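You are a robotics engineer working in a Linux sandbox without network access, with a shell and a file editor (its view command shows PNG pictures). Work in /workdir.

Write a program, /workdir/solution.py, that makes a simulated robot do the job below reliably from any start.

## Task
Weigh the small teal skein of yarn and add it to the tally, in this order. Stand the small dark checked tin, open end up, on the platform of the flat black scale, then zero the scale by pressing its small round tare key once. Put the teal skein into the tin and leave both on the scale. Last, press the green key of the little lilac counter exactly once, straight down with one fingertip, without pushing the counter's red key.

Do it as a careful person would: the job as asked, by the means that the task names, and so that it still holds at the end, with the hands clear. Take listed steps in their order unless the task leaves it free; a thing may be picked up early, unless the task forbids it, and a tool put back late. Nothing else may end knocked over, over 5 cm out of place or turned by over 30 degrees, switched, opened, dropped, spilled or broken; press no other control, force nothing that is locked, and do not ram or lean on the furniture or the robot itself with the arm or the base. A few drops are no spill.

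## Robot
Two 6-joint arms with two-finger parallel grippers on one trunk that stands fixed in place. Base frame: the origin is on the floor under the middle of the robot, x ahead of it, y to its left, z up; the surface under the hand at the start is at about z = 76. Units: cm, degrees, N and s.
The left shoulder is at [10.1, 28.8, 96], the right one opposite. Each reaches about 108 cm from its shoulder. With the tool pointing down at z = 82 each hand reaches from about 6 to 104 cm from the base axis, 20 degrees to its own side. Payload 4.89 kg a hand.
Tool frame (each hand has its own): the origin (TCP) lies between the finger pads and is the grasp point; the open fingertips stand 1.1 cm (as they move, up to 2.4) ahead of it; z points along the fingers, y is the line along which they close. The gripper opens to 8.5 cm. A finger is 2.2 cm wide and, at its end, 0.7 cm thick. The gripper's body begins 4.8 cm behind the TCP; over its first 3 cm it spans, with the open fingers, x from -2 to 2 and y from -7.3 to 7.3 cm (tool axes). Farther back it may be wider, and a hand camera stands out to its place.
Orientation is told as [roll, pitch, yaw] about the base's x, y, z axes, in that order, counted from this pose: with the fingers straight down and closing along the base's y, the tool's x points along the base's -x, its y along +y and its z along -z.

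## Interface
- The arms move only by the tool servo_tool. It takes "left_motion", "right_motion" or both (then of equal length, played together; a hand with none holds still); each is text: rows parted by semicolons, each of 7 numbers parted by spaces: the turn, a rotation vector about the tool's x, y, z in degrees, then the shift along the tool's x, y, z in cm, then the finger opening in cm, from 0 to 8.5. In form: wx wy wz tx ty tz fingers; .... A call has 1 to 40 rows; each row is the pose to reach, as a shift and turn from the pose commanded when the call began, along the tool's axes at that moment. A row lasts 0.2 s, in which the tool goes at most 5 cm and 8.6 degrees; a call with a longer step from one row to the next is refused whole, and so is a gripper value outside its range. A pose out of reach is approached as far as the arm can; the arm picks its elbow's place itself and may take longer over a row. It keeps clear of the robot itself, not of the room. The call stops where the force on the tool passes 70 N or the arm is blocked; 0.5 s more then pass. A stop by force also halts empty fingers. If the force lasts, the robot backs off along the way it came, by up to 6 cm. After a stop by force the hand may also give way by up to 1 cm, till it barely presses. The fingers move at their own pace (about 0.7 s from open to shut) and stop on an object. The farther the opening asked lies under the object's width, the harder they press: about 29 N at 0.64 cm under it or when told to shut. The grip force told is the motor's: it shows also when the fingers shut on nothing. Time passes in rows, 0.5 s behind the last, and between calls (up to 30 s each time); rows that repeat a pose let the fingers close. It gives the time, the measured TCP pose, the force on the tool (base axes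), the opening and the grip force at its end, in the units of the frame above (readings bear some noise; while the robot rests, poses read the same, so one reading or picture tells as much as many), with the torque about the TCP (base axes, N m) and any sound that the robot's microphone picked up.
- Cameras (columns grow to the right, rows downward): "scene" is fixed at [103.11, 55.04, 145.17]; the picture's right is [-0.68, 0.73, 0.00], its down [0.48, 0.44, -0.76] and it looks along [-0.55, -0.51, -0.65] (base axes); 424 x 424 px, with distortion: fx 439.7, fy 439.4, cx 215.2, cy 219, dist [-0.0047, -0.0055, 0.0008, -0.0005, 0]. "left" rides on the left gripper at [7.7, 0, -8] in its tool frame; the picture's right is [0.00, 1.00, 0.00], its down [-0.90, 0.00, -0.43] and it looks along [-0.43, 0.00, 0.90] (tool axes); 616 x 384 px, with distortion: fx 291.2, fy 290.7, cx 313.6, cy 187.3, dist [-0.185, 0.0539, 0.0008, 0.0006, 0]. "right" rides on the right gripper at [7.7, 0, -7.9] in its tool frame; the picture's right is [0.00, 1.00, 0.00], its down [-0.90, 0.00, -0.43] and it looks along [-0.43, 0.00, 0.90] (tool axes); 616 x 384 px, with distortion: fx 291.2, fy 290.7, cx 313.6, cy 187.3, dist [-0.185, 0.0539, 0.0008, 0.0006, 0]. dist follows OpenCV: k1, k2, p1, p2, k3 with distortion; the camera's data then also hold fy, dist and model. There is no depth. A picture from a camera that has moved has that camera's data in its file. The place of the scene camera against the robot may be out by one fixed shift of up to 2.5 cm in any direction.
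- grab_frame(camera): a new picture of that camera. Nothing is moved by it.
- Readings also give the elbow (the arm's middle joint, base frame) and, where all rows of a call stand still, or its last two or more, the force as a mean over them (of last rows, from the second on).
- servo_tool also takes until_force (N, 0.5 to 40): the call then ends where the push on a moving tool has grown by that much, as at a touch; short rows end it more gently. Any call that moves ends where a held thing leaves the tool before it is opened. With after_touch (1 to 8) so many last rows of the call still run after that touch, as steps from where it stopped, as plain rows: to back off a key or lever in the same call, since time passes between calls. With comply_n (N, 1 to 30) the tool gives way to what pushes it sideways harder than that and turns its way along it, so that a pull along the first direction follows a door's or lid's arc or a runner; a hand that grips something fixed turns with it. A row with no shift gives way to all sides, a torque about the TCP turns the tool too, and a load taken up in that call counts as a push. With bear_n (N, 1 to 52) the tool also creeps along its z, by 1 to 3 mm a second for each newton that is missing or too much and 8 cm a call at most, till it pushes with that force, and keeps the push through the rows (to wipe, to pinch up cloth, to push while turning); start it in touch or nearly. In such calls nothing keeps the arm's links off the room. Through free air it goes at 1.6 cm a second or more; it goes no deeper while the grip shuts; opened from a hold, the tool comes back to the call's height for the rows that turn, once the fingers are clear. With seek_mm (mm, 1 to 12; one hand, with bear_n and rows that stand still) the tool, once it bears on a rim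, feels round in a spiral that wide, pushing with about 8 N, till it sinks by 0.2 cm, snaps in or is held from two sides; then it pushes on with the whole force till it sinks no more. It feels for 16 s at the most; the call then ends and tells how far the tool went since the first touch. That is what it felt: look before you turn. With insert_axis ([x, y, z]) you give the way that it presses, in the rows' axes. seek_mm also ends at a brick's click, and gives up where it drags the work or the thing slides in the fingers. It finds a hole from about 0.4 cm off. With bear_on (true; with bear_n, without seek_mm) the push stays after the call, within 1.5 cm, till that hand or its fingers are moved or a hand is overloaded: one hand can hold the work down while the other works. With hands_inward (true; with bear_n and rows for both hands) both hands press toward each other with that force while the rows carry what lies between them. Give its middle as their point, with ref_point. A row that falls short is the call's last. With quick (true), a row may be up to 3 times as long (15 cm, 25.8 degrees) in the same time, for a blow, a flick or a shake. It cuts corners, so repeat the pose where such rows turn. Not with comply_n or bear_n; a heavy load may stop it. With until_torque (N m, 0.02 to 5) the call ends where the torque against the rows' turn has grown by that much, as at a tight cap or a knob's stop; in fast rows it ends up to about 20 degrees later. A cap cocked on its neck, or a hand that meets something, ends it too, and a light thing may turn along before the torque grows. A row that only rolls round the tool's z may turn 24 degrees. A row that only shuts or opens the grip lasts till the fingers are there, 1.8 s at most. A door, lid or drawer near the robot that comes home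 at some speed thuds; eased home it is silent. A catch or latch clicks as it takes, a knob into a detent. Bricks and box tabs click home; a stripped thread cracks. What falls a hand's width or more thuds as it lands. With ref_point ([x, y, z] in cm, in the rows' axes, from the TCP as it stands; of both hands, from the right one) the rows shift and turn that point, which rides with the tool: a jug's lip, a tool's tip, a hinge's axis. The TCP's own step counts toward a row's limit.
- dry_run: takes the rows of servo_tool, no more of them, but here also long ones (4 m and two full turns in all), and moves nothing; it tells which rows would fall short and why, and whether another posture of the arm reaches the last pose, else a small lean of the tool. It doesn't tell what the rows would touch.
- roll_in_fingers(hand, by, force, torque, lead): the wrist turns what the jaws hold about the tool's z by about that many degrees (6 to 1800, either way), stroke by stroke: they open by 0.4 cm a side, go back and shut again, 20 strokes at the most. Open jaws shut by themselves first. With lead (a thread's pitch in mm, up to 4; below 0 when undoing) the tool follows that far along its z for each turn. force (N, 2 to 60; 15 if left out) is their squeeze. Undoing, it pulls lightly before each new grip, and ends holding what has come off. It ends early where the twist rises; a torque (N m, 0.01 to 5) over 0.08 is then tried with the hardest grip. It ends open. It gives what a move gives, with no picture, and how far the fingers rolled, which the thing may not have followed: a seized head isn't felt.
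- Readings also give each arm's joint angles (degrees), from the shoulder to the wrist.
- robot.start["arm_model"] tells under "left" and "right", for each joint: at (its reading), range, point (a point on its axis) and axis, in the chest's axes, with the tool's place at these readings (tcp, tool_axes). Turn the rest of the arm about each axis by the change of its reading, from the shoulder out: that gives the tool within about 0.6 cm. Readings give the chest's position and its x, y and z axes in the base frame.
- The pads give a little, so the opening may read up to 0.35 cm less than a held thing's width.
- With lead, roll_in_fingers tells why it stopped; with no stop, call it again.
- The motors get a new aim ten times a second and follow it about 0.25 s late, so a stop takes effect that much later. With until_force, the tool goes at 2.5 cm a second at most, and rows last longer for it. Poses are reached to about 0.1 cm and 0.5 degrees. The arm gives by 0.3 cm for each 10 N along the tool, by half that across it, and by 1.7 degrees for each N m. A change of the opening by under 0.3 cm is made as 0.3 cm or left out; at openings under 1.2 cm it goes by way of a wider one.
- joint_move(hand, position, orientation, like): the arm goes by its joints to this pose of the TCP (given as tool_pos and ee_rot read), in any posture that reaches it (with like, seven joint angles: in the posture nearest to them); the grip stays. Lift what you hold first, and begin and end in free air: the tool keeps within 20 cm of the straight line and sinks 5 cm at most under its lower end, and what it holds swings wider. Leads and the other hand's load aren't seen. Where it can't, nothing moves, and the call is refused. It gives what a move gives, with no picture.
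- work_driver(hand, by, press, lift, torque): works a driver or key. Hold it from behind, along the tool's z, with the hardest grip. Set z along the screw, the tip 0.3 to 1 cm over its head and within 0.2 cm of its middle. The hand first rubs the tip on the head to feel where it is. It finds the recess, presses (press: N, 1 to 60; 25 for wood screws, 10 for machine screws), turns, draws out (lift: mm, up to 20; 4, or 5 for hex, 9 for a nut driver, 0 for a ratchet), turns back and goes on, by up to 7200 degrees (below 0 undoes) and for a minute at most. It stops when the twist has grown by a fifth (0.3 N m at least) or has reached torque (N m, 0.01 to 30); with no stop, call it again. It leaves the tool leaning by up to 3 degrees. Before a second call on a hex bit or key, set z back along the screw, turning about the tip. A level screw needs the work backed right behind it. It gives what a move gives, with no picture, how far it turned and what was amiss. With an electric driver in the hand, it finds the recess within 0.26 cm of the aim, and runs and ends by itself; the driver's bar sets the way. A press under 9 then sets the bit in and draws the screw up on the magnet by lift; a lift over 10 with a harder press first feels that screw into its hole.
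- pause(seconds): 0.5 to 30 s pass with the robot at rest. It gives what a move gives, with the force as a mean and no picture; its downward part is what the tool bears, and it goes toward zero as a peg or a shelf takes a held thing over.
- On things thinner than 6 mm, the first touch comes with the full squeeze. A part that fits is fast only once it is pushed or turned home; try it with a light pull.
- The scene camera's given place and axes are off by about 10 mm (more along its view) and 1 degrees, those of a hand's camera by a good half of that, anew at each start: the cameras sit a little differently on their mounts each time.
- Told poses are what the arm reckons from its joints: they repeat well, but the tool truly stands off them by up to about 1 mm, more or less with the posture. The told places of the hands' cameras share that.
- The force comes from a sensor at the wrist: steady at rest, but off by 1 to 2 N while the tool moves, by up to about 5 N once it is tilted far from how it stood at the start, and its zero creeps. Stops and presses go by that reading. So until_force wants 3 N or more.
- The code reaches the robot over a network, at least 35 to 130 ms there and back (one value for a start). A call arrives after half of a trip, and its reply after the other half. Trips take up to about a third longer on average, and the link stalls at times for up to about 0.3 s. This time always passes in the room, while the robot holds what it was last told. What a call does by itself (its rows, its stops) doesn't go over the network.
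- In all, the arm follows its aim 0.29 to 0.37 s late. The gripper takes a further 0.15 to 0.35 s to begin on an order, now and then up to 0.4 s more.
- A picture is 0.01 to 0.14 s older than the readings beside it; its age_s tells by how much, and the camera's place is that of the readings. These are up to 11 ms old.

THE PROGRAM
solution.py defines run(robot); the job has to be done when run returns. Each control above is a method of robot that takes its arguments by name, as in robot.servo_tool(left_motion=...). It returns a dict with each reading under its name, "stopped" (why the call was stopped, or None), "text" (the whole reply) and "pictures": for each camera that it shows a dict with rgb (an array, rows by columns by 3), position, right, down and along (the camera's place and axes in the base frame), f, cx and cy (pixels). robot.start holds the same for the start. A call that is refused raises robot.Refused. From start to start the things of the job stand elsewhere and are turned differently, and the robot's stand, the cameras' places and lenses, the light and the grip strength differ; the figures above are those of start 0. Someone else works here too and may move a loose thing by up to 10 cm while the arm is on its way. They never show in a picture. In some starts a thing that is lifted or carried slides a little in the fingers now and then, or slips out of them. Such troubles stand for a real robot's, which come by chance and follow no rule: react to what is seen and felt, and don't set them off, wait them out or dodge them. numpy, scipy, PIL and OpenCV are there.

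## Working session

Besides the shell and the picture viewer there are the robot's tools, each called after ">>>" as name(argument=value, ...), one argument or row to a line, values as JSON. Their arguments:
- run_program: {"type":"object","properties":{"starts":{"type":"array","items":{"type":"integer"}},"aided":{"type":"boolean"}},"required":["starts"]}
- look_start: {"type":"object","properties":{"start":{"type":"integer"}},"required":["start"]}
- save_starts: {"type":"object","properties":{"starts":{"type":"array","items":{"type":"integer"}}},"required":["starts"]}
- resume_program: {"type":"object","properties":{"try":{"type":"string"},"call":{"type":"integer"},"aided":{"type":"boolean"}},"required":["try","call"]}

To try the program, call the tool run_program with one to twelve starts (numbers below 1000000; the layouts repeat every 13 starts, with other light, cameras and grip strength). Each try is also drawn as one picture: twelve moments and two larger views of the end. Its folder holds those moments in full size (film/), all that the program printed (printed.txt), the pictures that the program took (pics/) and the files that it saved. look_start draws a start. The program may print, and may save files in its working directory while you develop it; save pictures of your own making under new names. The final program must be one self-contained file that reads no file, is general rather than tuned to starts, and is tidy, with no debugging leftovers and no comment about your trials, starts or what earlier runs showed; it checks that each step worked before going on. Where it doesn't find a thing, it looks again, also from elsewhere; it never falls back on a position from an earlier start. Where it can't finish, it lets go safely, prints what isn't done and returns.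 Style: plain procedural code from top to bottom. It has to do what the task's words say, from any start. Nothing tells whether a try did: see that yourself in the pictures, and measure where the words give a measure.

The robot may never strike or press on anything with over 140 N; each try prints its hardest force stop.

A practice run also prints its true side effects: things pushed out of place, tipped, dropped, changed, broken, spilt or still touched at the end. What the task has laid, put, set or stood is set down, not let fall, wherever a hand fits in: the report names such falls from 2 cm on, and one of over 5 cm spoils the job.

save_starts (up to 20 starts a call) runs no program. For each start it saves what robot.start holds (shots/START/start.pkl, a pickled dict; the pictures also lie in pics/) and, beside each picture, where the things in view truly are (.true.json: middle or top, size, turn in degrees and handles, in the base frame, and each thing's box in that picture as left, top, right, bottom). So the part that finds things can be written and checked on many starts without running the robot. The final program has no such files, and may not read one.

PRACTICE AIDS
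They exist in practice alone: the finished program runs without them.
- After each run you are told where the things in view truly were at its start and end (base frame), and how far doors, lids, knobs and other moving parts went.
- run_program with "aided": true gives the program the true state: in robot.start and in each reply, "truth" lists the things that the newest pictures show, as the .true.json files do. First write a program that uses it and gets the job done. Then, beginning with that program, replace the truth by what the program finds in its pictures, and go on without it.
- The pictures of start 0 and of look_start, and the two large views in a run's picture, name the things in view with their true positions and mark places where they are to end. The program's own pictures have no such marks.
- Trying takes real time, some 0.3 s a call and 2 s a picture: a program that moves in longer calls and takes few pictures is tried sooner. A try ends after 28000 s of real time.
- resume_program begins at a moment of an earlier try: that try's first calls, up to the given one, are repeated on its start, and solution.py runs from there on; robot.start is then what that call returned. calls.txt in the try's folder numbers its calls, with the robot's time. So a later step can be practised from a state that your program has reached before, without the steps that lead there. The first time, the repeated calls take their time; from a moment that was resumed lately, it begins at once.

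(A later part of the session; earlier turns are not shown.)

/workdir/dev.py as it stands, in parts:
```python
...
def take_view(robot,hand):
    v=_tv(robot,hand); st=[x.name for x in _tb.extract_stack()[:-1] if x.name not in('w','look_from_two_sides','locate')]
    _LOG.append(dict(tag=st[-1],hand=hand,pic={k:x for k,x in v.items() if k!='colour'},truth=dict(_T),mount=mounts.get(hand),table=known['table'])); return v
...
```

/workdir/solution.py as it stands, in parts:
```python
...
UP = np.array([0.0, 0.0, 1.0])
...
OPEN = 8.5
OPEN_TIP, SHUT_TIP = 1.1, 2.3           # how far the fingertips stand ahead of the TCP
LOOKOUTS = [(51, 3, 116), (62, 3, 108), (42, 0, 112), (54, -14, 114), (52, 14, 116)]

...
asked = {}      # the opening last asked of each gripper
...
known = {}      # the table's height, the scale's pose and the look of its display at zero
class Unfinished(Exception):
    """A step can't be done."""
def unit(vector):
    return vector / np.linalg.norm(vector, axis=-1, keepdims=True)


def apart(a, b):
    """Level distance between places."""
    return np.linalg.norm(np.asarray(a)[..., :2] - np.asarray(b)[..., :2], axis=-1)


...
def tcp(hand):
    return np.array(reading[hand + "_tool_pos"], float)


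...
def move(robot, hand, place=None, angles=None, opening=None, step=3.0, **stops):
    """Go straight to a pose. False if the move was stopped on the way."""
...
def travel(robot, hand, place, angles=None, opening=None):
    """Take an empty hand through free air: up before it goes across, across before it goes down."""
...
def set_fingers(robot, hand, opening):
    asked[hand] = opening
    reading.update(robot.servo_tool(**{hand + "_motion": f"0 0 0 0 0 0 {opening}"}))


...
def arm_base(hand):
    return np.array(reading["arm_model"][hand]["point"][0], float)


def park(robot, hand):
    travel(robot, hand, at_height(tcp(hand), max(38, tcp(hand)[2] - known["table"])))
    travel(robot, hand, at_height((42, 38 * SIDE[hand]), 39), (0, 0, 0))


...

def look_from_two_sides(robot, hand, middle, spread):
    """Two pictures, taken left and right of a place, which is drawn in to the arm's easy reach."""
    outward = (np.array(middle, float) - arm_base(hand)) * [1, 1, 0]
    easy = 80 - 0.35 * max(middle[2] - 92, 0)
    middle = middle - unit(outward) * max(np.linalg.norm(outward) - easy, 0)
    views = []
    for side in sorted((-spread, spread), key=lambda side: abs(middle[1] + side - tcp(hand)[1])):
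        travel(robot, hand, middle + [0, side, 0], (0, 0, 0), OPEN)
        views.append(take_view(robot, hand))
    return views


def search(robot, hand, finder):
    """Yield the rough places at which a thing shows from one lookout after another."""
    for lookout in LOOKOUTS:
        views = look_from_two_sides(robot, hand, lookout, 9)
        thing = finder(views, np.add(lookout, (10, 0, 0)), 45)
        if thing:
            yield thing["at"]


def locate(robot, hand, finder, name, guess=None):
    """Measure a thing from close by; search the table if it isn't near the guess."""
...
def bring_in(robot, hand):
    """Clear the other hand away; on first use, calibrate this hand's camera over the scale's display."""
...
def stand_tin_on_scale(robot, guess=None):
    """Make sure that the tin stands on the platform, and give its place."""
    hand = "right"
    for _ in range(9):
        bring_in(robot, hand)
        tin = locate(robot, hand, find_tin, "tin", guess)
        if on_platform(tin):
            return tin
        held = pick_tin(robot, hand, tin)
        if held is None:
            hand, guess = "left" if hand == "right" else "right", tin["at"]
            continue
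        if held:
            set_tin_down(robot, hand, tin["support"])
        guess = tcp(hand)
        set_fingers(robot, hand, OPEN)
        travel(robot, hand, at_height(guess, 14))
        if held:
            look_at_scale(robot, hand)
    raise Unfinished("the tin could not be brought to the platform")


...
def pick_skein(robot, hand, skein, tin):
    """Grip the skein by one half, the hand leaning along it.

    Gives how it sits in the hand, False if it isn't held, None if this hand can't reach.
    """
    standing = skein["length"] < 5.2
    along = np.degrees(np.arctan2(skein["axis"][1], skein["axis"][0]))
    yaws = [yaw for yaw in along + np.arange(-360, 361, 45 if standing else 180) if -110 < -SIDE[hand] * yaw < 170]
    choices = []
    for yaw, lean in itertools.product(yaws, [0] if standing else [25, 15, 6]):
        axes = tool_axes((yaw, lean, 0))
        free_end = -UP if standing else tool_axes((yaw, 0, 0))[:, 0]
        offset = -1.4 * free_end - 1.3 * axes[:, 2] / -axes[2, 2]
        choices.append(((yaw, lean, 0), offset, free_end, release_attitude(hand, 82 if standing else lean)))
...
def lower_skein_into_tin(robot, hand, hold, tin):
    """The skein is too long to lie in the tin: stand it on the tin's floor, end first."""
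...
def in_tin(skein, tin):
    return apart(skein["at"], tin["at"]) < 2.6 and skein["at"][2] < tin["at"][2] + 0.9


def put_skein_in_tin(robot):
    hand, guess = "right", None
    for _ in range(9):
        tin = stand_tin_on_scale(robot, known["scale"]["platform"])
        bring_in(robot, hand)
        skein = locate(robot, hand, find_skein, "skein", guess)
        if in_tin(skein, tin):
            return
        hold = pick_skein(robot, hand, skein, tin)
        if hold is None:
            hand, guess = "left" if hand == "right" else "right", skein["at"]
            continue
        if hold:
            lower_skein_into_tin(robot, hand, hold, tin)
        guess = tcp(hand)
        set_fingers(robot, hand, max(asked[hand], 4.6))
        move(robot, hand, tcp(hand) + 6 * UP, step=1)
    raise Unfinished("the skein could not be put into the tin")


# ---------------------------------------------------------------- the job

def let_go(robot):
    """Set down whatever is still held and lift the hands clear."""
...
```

```bash
cd /workdir && cat dev.py vlog.py off.py tr.py; ls; ls runs
```

```text
# ======== development wrapper
import pickle as _pk, sys as _sys, traceback as _tb
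np.set_printoptions(precision=2, suppress=True, linewidth=200)
_run=run; _LOG=[]; _T={}; _out=[]
def _p(*a): _out.append(' '.join(map(str,a)))
class _R:
    def __init__(s,r): s.r=r; s.start=r.start; s.Refused=r.Refused
    def __getattr__(s,n):
        def f(**k):
            r=getattr(s.r,n)(**k)
            for t in r.get('truth') or []:
                if 'top' not in t: _T[t['name']]=t
            if n=='servo_tool':
                h='left' if 'left_motion' in k else 'right'
                who=[x.name for x in _tb.extract_stack()[:-1] if x.name not in('move','travel','w')][-1]
                _p('  mv',who,h,r[h+'_tool_pos'],r[h+'_ee_rot'],'F',r[h+'_force'],'w',r[h+'_gripper_width'],r[h+'_gripper_force'],'t',r['clock'],('STOP '+r['stopped'][:110]) if r['stopped'] else '',('HEARD '+str(r['heard'])) if 'heard' in r else '')
            if n=='dry_run' and 'short' in r['text']: _p('  dry',r['text'][:150])
            return r
        return f
def _short(v):
    if isinstance(v,dict): return {k:(round(float(x),2) if np.isscalar(x) else x) for k,x in v.items() if k not in('views','marks')}
    return v
def _wrap(n,tn=None):
    g=globals()[n]
    def w(*a,**k):
        v=g(*a,**k); t=_T.get(tn)
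        _p(n,'#%d'%(len(_LOG)-1),str(_short(v)).replace('array','').replace('np.float64',''),('TRUE %s yaw %s tilt %s'%(t['centre'],t.get('yaw'),t.get('tilt'))) if t else '')
        return v
    globals()[n]=w
for _n,_t in(('find_tin','pin tin'),('find_skein','mini skein'),('find_scale','yarn scale tare button'),('find_counter','count key'),('fit_mount',None),('pick_tin',None),('pick_skein',None),('push_key',None)): _wrap(_n,_t)
_tv=take_view
def take_view(robot,hand):
    v=_tv(robot,hand); st=[x.name for x in _tb.extract_stack()[:-1] if x.name not in('w','look_from_two_sides','locate')]
    _LOG.append(dict(tag=st[-1],hand=hand,pic={k:x for k,x in v.items() if k!='colour'},truth=dict(_T),mount=mounts.get(hand),table=known['table'])); return v
_sf=same_figures
def same_figures(a,b):
    _p('same_figures',round(float(cv2.matchTemplate(a,b[4:-4,4:-4],cv2.TM_CCOEFF_NORMED).max()),3),'table',round(known['table'],2)); return _sf(a,b)
def run(robot):
    try: _run(_R(robot))
    finally:
        _pk.dump(_LOG,open('log.pkl','wb')); open('trace.txt','w').write('\n'.join(_out)+'\n')
import pickle,sys,numpy as np,cv2
from PIL import Image
L=pickle.load(open(sys.argv[1]+'/log.pkl','rb'))
tags=sys.argv[2].split(',') if len(sys.argv)>2 else None
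sc=float(sys.argv[3]) if len(sys.argv)>3 else .66
ims=[]
for i,e in enumerate(L):
    if tags and tags!=['all'] and e['tag'] not in tags and str(i) not in tags: continue
    im=e['pic']['rgb']
    if im.shape[0]!=384: im=np.pad(cv2.resize(im,(384,384)),((0,0),(0,232),(0,0)))
    im=cv2.resize(im,None,fx=sc,fy=sc,interpolation=cv2.INTER_AREA); cv2.putText(im,f"{i} {e['tag']}",(5,18),0,.6,(255,0,0),2); ims.append(im)
n=max(1,int(1860/ims[0].shape[1])); n=min(n,len(ims))
while len(ims)%n: ims.append(0*ims[0])
Image.fromarray(np.vstack([np.hstack(ims[i:i+n]) for i in range(0,len(ims),n)])).save('v/log.png')
import pickle,glob,sys,time,numpy as np,cv2
import main as M
np.set_printoptions(precision=2,suppress=True,linewidth=200)
class F:
    def __init__(s,e): s.e=e
    def pause(s,seconds):
        e=s.e
        if 'read' in e: return e['read']
        h=e['hand']; p=e['pic']
        return {h+'_tool_pos':p['tcp'],h+'_gripper_width':p['gap'],h+'_ee_rot':M.Rotation.from_matrix(p['tool']@np.diag([-1,1,-1])).as_euler('ZYX',degrees=True)[::-1]}
    def grab_frame(s,camera): return {'pictures':{camera:s.e['pic']}}
def view(e): return M.take_view(F(e),e['hand'])
def sh(v): return v and str({k:(round(float(x),2) if np.isscalar(x) else x) for k,x in v.items() if k not in('views','marks')}).replace('array','')
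def load(d,i):
    L=pickle.load(open(d+'/log.pkl','rb')); e=L[i[-1]]; M.known['table']=e['table']; M.mounts.clear()
    if e['mount'] is not None: M.mounts[e['hand']]=e['mount']
    return [view(L[k]) for k in i]
if __name__=='__main__':
  for d in sorted(glob.glob('runs/003*')):
    L=pickle.load(open(d+'/log.pkl','rb')); M.known['table']=76.; M.mounts.clear()
    T={t['name']:t for e in L[:1] for t in e['truth'] if 'top' not in t}
    V=lambda tag,h='right':[view(e) for e in L if e['tag']==tag and e['hand']==h]
    print(d,[(n,T[n]['centre']) for n in('pin tin','mini skein','yarn scale tare button','count key')],T['mini skein']['yaw'])
    c=V('cal'); s=M.find_scale(c[:1],[60,0],45); print(sh(s))
    M.mounts['right']=M.fit_mount(c,s['at']); print(M.mounts)
    for f in(M.find_tin,M.find_skein,M.find_counter):
        t=time.time(); print(f.__name__,sh(f([c[0],c[4]],[60,0],45)),round(time.time()-t,1))
    print('tin',sh(M.find_tin(V('tin_lo')[-1:],T['pin tin']['centre'],8)),sh(M.find_tin(V('tin_on'),s['platform'],18)),sh(M.find_tin(V('sk_done'),s['platform'],18)))
    print(sh(M.find_scale(V('tare_before'),s['at'],10)))
import json,pickle,glob,sys
def truth(i):
    T={}
    for c in('scene','left','right'):
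        for t in json.load(open(f'shots/{i}/pics/000_{c}.true.json'))['things']:
            T[t['name']+('_top' if 'top' in t else '')]=t
    return T
if __name__=='__main__':
  for i in range(20):
    T=truth(i); s=pickle.load(open(f'shots/{i}/start.pkl','rb'))
    print('==',i,s['left_tool_pos'],s['left_ee_rot'],s['right_tool_pos'],s['right_ee_rot'],s['chest position'],s['pictures']['scene']['position'],[ (s['pictures'][c]['rgb'].shape,s['pictures'][c]['f']) for c in s['pictures']])
    for n in('pin tin','pin tin_top','mini skein','yarn scale','yarn scale pan_top','yarn scale tare button','row counter','count key','zero key'):
        t=T.get(n)
        print('   ',n,t and (t.get('centre',t.get('top')),t.get('size'),t.get('yaw'),t.get('tilt'),t.get('foot_top_z'),t.get('handles')))
    print('    ',[(n,t.get('centre')) for n,t in T.items() if n not in('pin tin','pin tin_top','mini skein','yarn scale','yarn scale pan_top','yarn scale tare button','row counter','count key','zero key')])
base.py
cal0.py
dev.py
e1.py
e2.py
e3.py
g.py
main.py
mont.py
off.py
pics
runs
shots
solution.py
start0
tr.py
v
vlog.py
z.py
002_start0
003_start0
003_start1
003_start4
003_start5
004_start1
005_start1
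006_start4
006_start7
```

```bash
cd /workdir && grep -v "  mv" runs/006_start7/trace.txt | cut -c1-260 | tail -40; python tr.py | grep -A7 -E "^== (0|1|2|3|4|5|6|7|8|9|10|11|12) " | grep -E "^==|pin tin \(|mini skein|yarn scale \(" | cut -c1-110
```

```text
find_scale #1 {'at': ([61.38, -4.16, 77.8 ]), 'tare': ([61.47, -9.62, 78.1 ]), 'back': ([ 1.  ,  0.02, -0.  ]), 'platform': ([71.77, -3.97, 77.8 ])} TRUE [61.4, -10.2, 77.9] yaw None tilt None
fit_mount #8 [-0.28  0.14  0.5   0.07 -0.37  0.59] 
find_scale #10 {'at': ([61.38, -4.69, 77.82]), 'tare': ([ 61.45, -10.09,  78.12]), 'back': ([ 1.  ,  0.01, -0.  ]), 'platform': ([71.77, -4.53, 77.82])} TRUE [61.4, -10.2, 77.9] yaw None tilt None
find_scale #12 {'at': ([61.42, -4.67, 77.82]), 'tare': ([ 61.45, -10.08,  78.12]), 'back': ([ 1.  ,  0.01, -0.  ]), 'platform': ([71.82, -4.61, 77.82])} TRUE [61.4, -10.2, 77.9] yaw None tilt None
find_tin #14 {'score': 0.65, 'at': ([49.6 , 19.05, 80.52]), 'support': 0.0} TRUE [49.7, 19.0, 78.2] yaw 153.0 tilt 0
find_tin #16 {'score': 0.66, 'at': ([49.72, 19.05, 80.52]), 'support': 0.0} TRUE [49.7, 19.0, 78.2] yaw 153.0 tilt 0
find_tin #17 {'score': 0.68, 'at': ([49.7 , 19.09, 80.52]), 'support': 0.0} TRUE [49.7, 19.0, 78.2] yaw 153.0 tilt 0
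pick_tin #17 True 
find_scale #19 {'at': ([61.39, -4.7 , 77.82]), 'tare': ([ 61.45, -10.09,  78.12]), 'back': ([ 1.  ,  0.01, -0.  ]), 'platform': ([71.79, -4.59, 77.82])} TRUE [61.4, -10.2, 77.9] yaw None tilt None
find_tin #21 {'score': 0.53, 'at': ([71.86, -4.61, 82.32]), 'support': 1.8} TRUE [71.9, -4.7, 80.0] yaw 153.0 tilt 0
find_scale #23 {'at': ([61.42, -4.69, 77.82]), 'tare': ([ 61.44, -10.1 ,  78.12]), 'back': ([ 1.,  0., -0.]), 'platform': ([71.82, -4.65, 77.82])} TRUE [61.4, -10.2, 77.9] yaw None tilt None
same_figures 0.239 table 76.02
find_scale #24 {'at': ([61.35, -4.7 , 77.82]), 'tare': ([ 61.39, -10.12,  78.12]), 'back': ([ 1.  ,  0.01, -0.  ]), 'platform': ([71.75, -4.63, 77.82])} TRUE [61.4, -10.2, 77.9] yaw None tilt None
push_key #24 True 
find_scale #26 {'at': ([61.4 , -4.7 , 77.82]), 'tare': ([ 61.44, -10.1 ,  78.12]), 'back': ([ 1.  ,  0.01, -0.  ]), 'platform': ([71.8 , -4.63, 77.82])} TRUE [61.4, -10.2, 77.9] yaw None tilt None
same_figures 0.997 table 76.02
find_tin #28 {'score': 0.52, 'at': ([71.8 , -4.63, 82.32]), 'support': 1.8} TRUE [71.9, -4.7, 80.0] yaw 153.0 tilt 0
find_skein #30 {'size': 767.0, 'at': ([74.1 ,  8.66, 77.63]), 'axis': ([-0.87, -0.49,  0.  ]), 'length': 7.15} TRUE [74.4, 8.6, 77.6] yaw 28.0 tilt 0
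find_skein #32 {'size': 5183.0, 'at': ([74.13,  8.62, 77.81]), 'axis': ([-0.87, -0.49,  0.  ]), 'length': 7.32} TRUE [74.4, 8.6, 77.6] yaw 28.0 tilt 0
  dry right hand would fall short: row 2, 3 (row 2: joint 3 at its end (1 is at the shoulder); short by 4.1 cm and 14.0 degrees; another posture of the arm 
  dry right hand would fall short: row 2 (row 2: joint 3 at its end (1 is at the shoulder); short by 2.1 cm and 6.0 degrees; another posture of the arm reac
pick_skein #33 False 
find_tin #35 {'score': 0.54, 'at': ([71.8 , -4.57, 82.32]), 'support': 1.8} TRUE [71.9, -4.7, 80.0] yaw 153.0 tilt 0
find_skein #37 None TRUE [81.9, 12.9, 77.6] yaw 28.0 tilt 0
find_skein #39 {'size': 774.0, 'at': ([81.7 , 13.05, 77.52]), 'axis': ([-0.87, -0.49,  0.  ]), 'length': 7.2} TRUE [81.9, 12.9, 77.6] yaw 28.0 tilt 0
find_skein #41 None TRUE [81.9, 12.9, 77.6] yaw 28.0 tilt 0
find_skein #43 None TRUE [81.9, 12.9, 77.6] yaw 28.0 tilt 0
find_skein #45 None TRUE [81.9, 12.9, 77.6] yaw 28.0 tilt 0
find_skein #47 None TRUE [81.9, 12.9, 77.6] yaw 28.0 tilt 0
find_skein #49 {'size': 772.0, 'at': ([81.69, 13.03, 77.52]), 'axis': ([-0.87, -0.49,  0.  ]), 'length': 7.13} TRUE [81.9, 12.9, 77.6] yaw 28.0 tilt 0
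find_skein #51 None TRUE [81.9, 12.9, 77.6] yaw 28.0 tilt 0
== 0 [58.29, 43.99, 108.74] [0.0, 0.0, -0.1] [53.54, -16.57, 109.42] [0.0, 0.1, 0.0] [-0.01, 0.01, 96.01] [103
    pin tin ([53.9, 21.1, 78.2], [7.6, 7.6, 4.5], 11.0, 0, [76.0, 80.5], None)
    mini skein ([54.3, 8.7, 77.6], [6.8, 3.4, 3.3], -13.0, 0, [76.0, 79.3], None)
    yarn scale ([75.0, -3.9, 76.9], [17.0, 22.0, 1.8], -90.0, 0, [76.0, 77.8], None)
== 1 [65.34, 34.56, 103.69] [0.0, 0.0, -0.1] [60.96, -20.79, 112.57] [0.0, 0.0, 0.0] [0.01, -0.01, 96.0] [104.
    pin tin ([50.8, 16.8, 78.2], [7.6, 7.6, 4.5], -122.0, 0, [76.0, 80.5], None)
    mini skein ([41.4, 2.2, 77.6], [6.8, 3.4, 3.3], -176.0, 0, [76.0, 79.3], None)
    yarn scale ([65.0, -10.1, 76.9], [17.0, 22.0, 1.8], -90.0, 0, [76.0, 77.8], None)
== 2 [62.83, 46.79, 111.14] [0.0, 0.0, 0.0] [63.17, -9.23, 102.51] [0.0, 0.0, 0.0] [-0.01, -0.0, 96.01] [ 98.4
    pin tin ([54.3, 27.0, 78.2], [7.6, 7.6, 4.5], -87.0, 0, [76.0, 80.5], None)
    mini skein ([46.1, 1.3, 77.6], [6.8, 3.4, 3.3], 55.0, 0, [76.0, 79.3], None)
    yarn scale ([70.0, -1.1, 76.9], [17.0, 22.0, 1.8], -90.0, 0, [76.0, 77.8], None)
== 3 [59.19, 33.26, 112.33] [0.0, 0.0, 0.0] [61.51, -16.76, 104.49] [0.1, 0.0, 0.0] [0.01, 0.01, 96.01] [ 98.1
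    pin tin ([44.3, 17.7, 78.2], [7.6, 7.6, 4.5], -73.0, 0, [76.0, 80.5], None)
    mini skein ([42.9, 4.6, 77.6], [6.8, 3.4, 3.3], 8.0, 0, [76.0, 79.3], None)
    yarn scale ([65.0, -5.9, 76.9], [17.0, 22.0, 1.8], -90.0, 0, [76.0, 77.8], None)
== 4 [62.91, 38.72, 107.97] [0.0, 0.1, 0.0] [55.6, -7.03, 108.02] [0.1, 0.0, 0.0] [-0.01, 0.0, 95.99] [106.04 
    pin tin ([61.5, 21.9, 78.2], [7.6, 7.6, 4.5], 80.0, 0, [76.0, 80.5], None)
    mini skein ([51.2, 14.4, 77.6], [6.8, 3.4, 3.3], -122.0, 0, [76.0, 79.3], None)
    yarn scale ([75.0, 0.1, 76.9], [17.0, 22.0, 1.8], -90.0, 0, [76.0, 77.8], None)
== 5 [63.68, 25.85, 109.71] [0.0, 0.0, 0.0] [52.92, -18.4, 111.72] [0.1, -0.1, -0.1] [0.0, -0.01, 96.01] [127.
    pin tin ([48.5, 14.8, 78.2], [7.6, 7.6, 4.5], -54.0, 0, [76.0, 80.5], None)
    mini skein ([65.8, 1.1, 77.6], [6.8, 3.4, 3.3], -167.0, 0, [76.0, 79.3], None)
    yarn scale ([70.0, -11.7, 76.9], [17.0, 22.0, 1.8], -90.0, 0, [76.0, 77.8], None)
== 6 [56.57, 26.26, 110.66] [0.0, -0.1, 0.0] [68.31, -29.85, 105.53] [0.0, 0.1, 0.1] [0.0, -0.0, 96.02] [104.5
    pin tin ([51.7, 13.7, 78.2], [7.6, 7.6, 4.5], -33.0, 0, [76.0, 80.5], None)
    mini skein ([50.0, -6.5, 77.6], [6.8, 3.4, 3.3], 161.0, 0, [76.0, 79.3], None)
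    yarn scale ([70.0, -6.0, 76.9], [17.0, 22.0, 1.8], -90.0, 0, [76.0, 77.8], None)
== 7 [57.7, 31.65, 108.99] [0.0, 0.0, -0.1] [55.44, -7.92, 105.79] [0.0, 0.0, 0.0] [0.01, -0.0, 96.0] [103.78 
    pin tin ([49.7, 19.0, 78.2], [7.6, 7.6, 4.5], 153.0, 0, [76.0, 80.5], None)
    mini skein ([74.4, 8.6, 77.6], [6.8, 3.4, 3.3], 28.0, 0, [76.0, 79.3], None)
    yarn scale ([70.0, -4.7, 76.9], [17.0, 22.0, 1.8], -90.0, 0, [76.0, 77.8], None)
== 8 [58.52, 19.66, 109.15] [0.0, 0.0, 0.0] [56.67, -31.43, 105.04] [0.0, 0.1, -0.1] [-0.0, -0.0, 96.0] [101.6
    pin tin ([47.1, 7.7, 78.2], [7.6, 7.6, 4.5], 172.0, 0, [76.0, 80.5], None)
    mini skein ([46.2, -8.0, 77.6], [6.8, 3.4, 3.3], 156.0, 0, [76.0, 79.3], None)
    yarn scale ([70.0, -16.7, 76.9], [17.0, 22.0, 1.8], -90.0, 0, [76.0, 77.8], None)
== 9 [61.95, 29.27, 105.28] [0.0, 0.0, 0.0] [62.51, -24.26, 103.44] [0.0, 0.0, 0.0] [-0.01, -0.01, 96.0] [105.
    pin tin ([56.7, 8.5, 78.2], [7.6, 7.6, 4.5], 70.0, 0, [76.0, 80.5], None)
    mini skein ([47.6, -6.9, 77.6], [6.8, 3.4, 3.3], 88.0, 0, [76.0, 79.3], None)
    yarn scale ([70.0, -11.6, 76.9], [17.0, 22.0, 1.8], -90.0, 0, [76.0, 77.8], None)
== 10 [65.95, 30.21, 102.36] [0.0, 0.0, 0.0] [53.77, -15.87, 111.79] [0.1, -0.1, -0.1] [0.01, -0.0, 96.01] [14
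    pin tin ([50.7, 9.1, 78.2], [7.6, 7.6, 4.5], -89.0, 0, [76.0, 80.5], None)
    mini skein ([60.9, 13.4, 77.6], [6.8, 3.4, 3.3], 68.0, 0, [76.0, 79.3], None)
    yarn scale ([75.0, -10.7, 76.9], [17.0, 22.0, 1.8], -90.0, 0, [76.0, 77.8], None)
== 11 [58.29, 42.73, 107.17] [0.0, 0.1, 0.2] [55.78, -5.22, 108.29] [0.1, 0.0, 0.0] [-0.0, -0.01, 95.98] [ 81.
    pin tin ([47.1, 22.2, 78.2], [7.6, 7.6, 4.5], -158.0, 0, [76.0, 80.5], None)
    mini skein ([48.7, 9.3, 77.6], [6.8, 3.4, 3.3], -171.0, 0, [76.0, 79.3], None)
    yarn scale ([70.0, -1.5, 76.9], [17.0, 22.0, 1.8], -90.0, 0, [76.0, 77.8], None)
== 12 [55.74, 24.15, 102.14] [-0.1, -0.1, 0.0] [62.88, -22.66, 104.51] [0.0, 0.0, 0.0] [0.0, 0.0, 96.0] [113.3
    pin tin ([47.6, 14.4, 78.2], [7.6, 7.6, 4.5], 100.0, 0, [76.0, 80.5], None)
    mini skein ([53.6, 5.5, 77.6], [6.8, 3.4, 3.3], -28.0, 0, [76.0, 79.3], None)
    yarn scale ([70.0, -11.4, 76.9], [17.0, 22.0, 1.8], -90.0, 0, [76.0, 77.8], None)
```

```bash
cd /workdir && python vlog.py runs/006_start7 31,32,33,36,37,38,39,40,41 1.0
```

```text
(no output)
```

View /workdir/v/log.png

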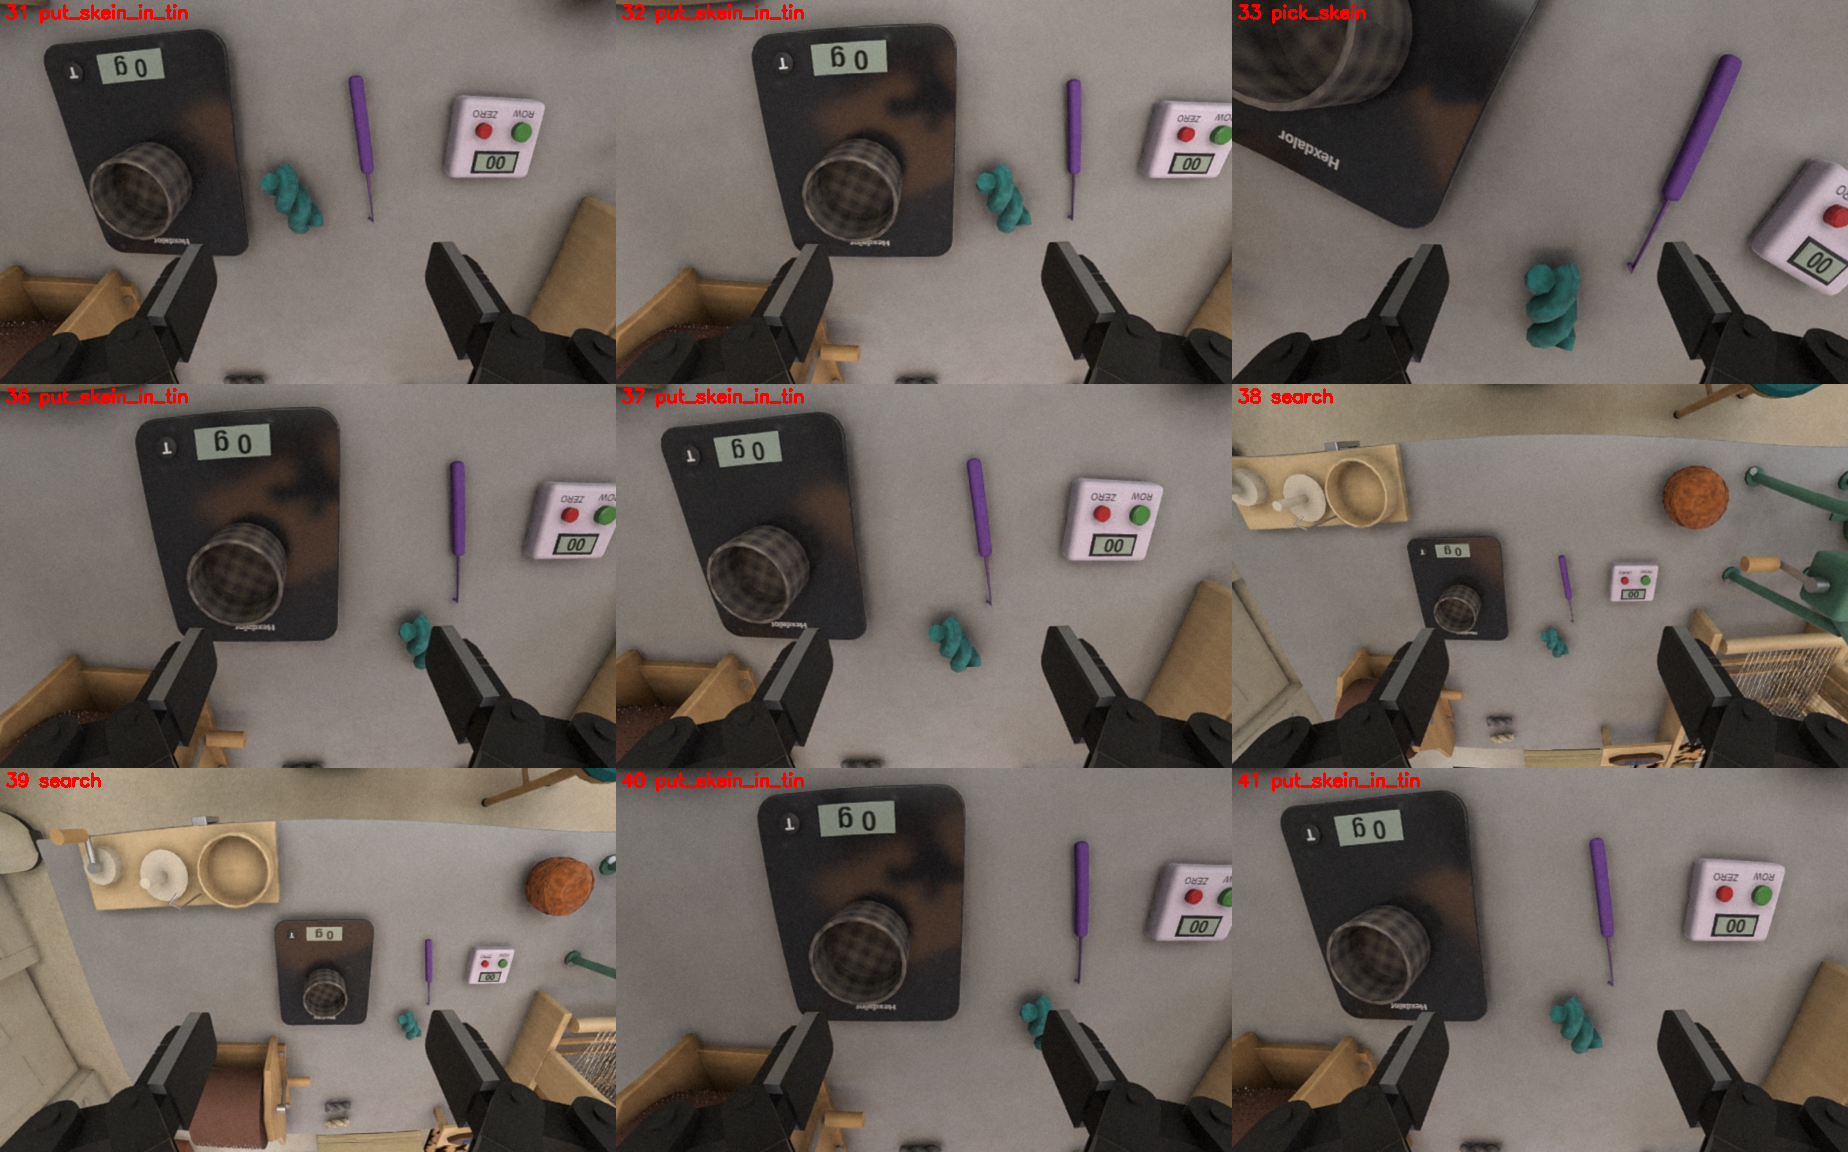

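```bash
cd /workdir && python - <<'E'
s=open('main.py').read()
old=s[s.index('def look_from_two_sides'):s.index('def search(')]
new='''def look_from_two_sides(robot, hand, middle, spread):
    """Two pictures, taken left and right of a place; short of a far place, the hand leans to look out at it."""
    outward = (np.array(middle, float) - arm_base(hand)) * [1, 1, 0]
    short = max(np.linalg.norm(outward) - EASY_REACH + 0.35 * max(middle[2] - 92, 0), 0)
    lean = -min(2.0 * short, 25)
    middle = middle - unit(outward) * short + [-0.3 * lean, 0, 0]
    views = []
    for side in sorted((-spread, spread), key=lambda side: abs(middle[1] + side - tcp(hand)[1])):
        travel(robot, hand, middle + [0, side, 0], (0, lean, 0), OPEN)
        views.append(take_view(robot, hand))
    return views


'''
s=s.replace(old,new)
s=s.replace('''LOOKOUTS = [''','''EASY_REACH = 80.0                       # from an arm's base
LOOKOUTS = [''')
s=s.replace('''def park(robot, hand):''','''def best_hand(place):
    """The right hand does the work, unless the place is far for it and nearer to the left."""
    right, left = apart(arm_base("right"), place), apart(arm_base("left"), place)
    return "left" if right > max(EASY_REACH + 2, left) else "right"


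def park(robot, hand):''')
old=s[s.index('def put_skein_in_tin'):s.index('# ---------------------------------------------------------------- the job')]
new='''def put_skein_in_tin(robot):
    hand, guess, other_tried = "right", None, False
    for _ in range(9):
        tin = stand_tin_on_scale(robot, known["scale"]["platform"])
        bring_in(robot, hand)
        skein = locate(robot, hand, find_skein, "skein", guess)
        if in_tin(skein, tin):
            return
        hold = pick_skein(robot, hand, skein, tin) if other_tried or hand == best_hand(skein["at"]) else None
        if hold is None:
            other_tried = hand == best_hand(skein["at"])
            hand, guess = "left" if hand == "right" else "right", skein["at"]
            bring_in(robot, hand)
            continue
        if hold:
            lower_skein_into_tin(robot, hand, hold, tin)
        guess = tcp(hand)
        set_fingers(robot, hand, max(asked[hand], 4.6))
        move(robot, hand, tcp(hand) + 6 * UP, step=1)
    raise Unfinished("the skein could not be put into the tin")


'''
s=s.replace(old,new)
s=s.replace('''    """Make sure that the tin stands on the platform, and give its place."""
    hand = "right"
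''','''    """Make sure that the tin stands on the platform, and give its place."""
    hand = known["hand"]
''')
s=s.replace('skein["length"] < 5.2','skein["length"] < 6.4')
open('main.py','w').write(s)
E
cat main.py dev.py > solution.py
```

```text
(no output)
```

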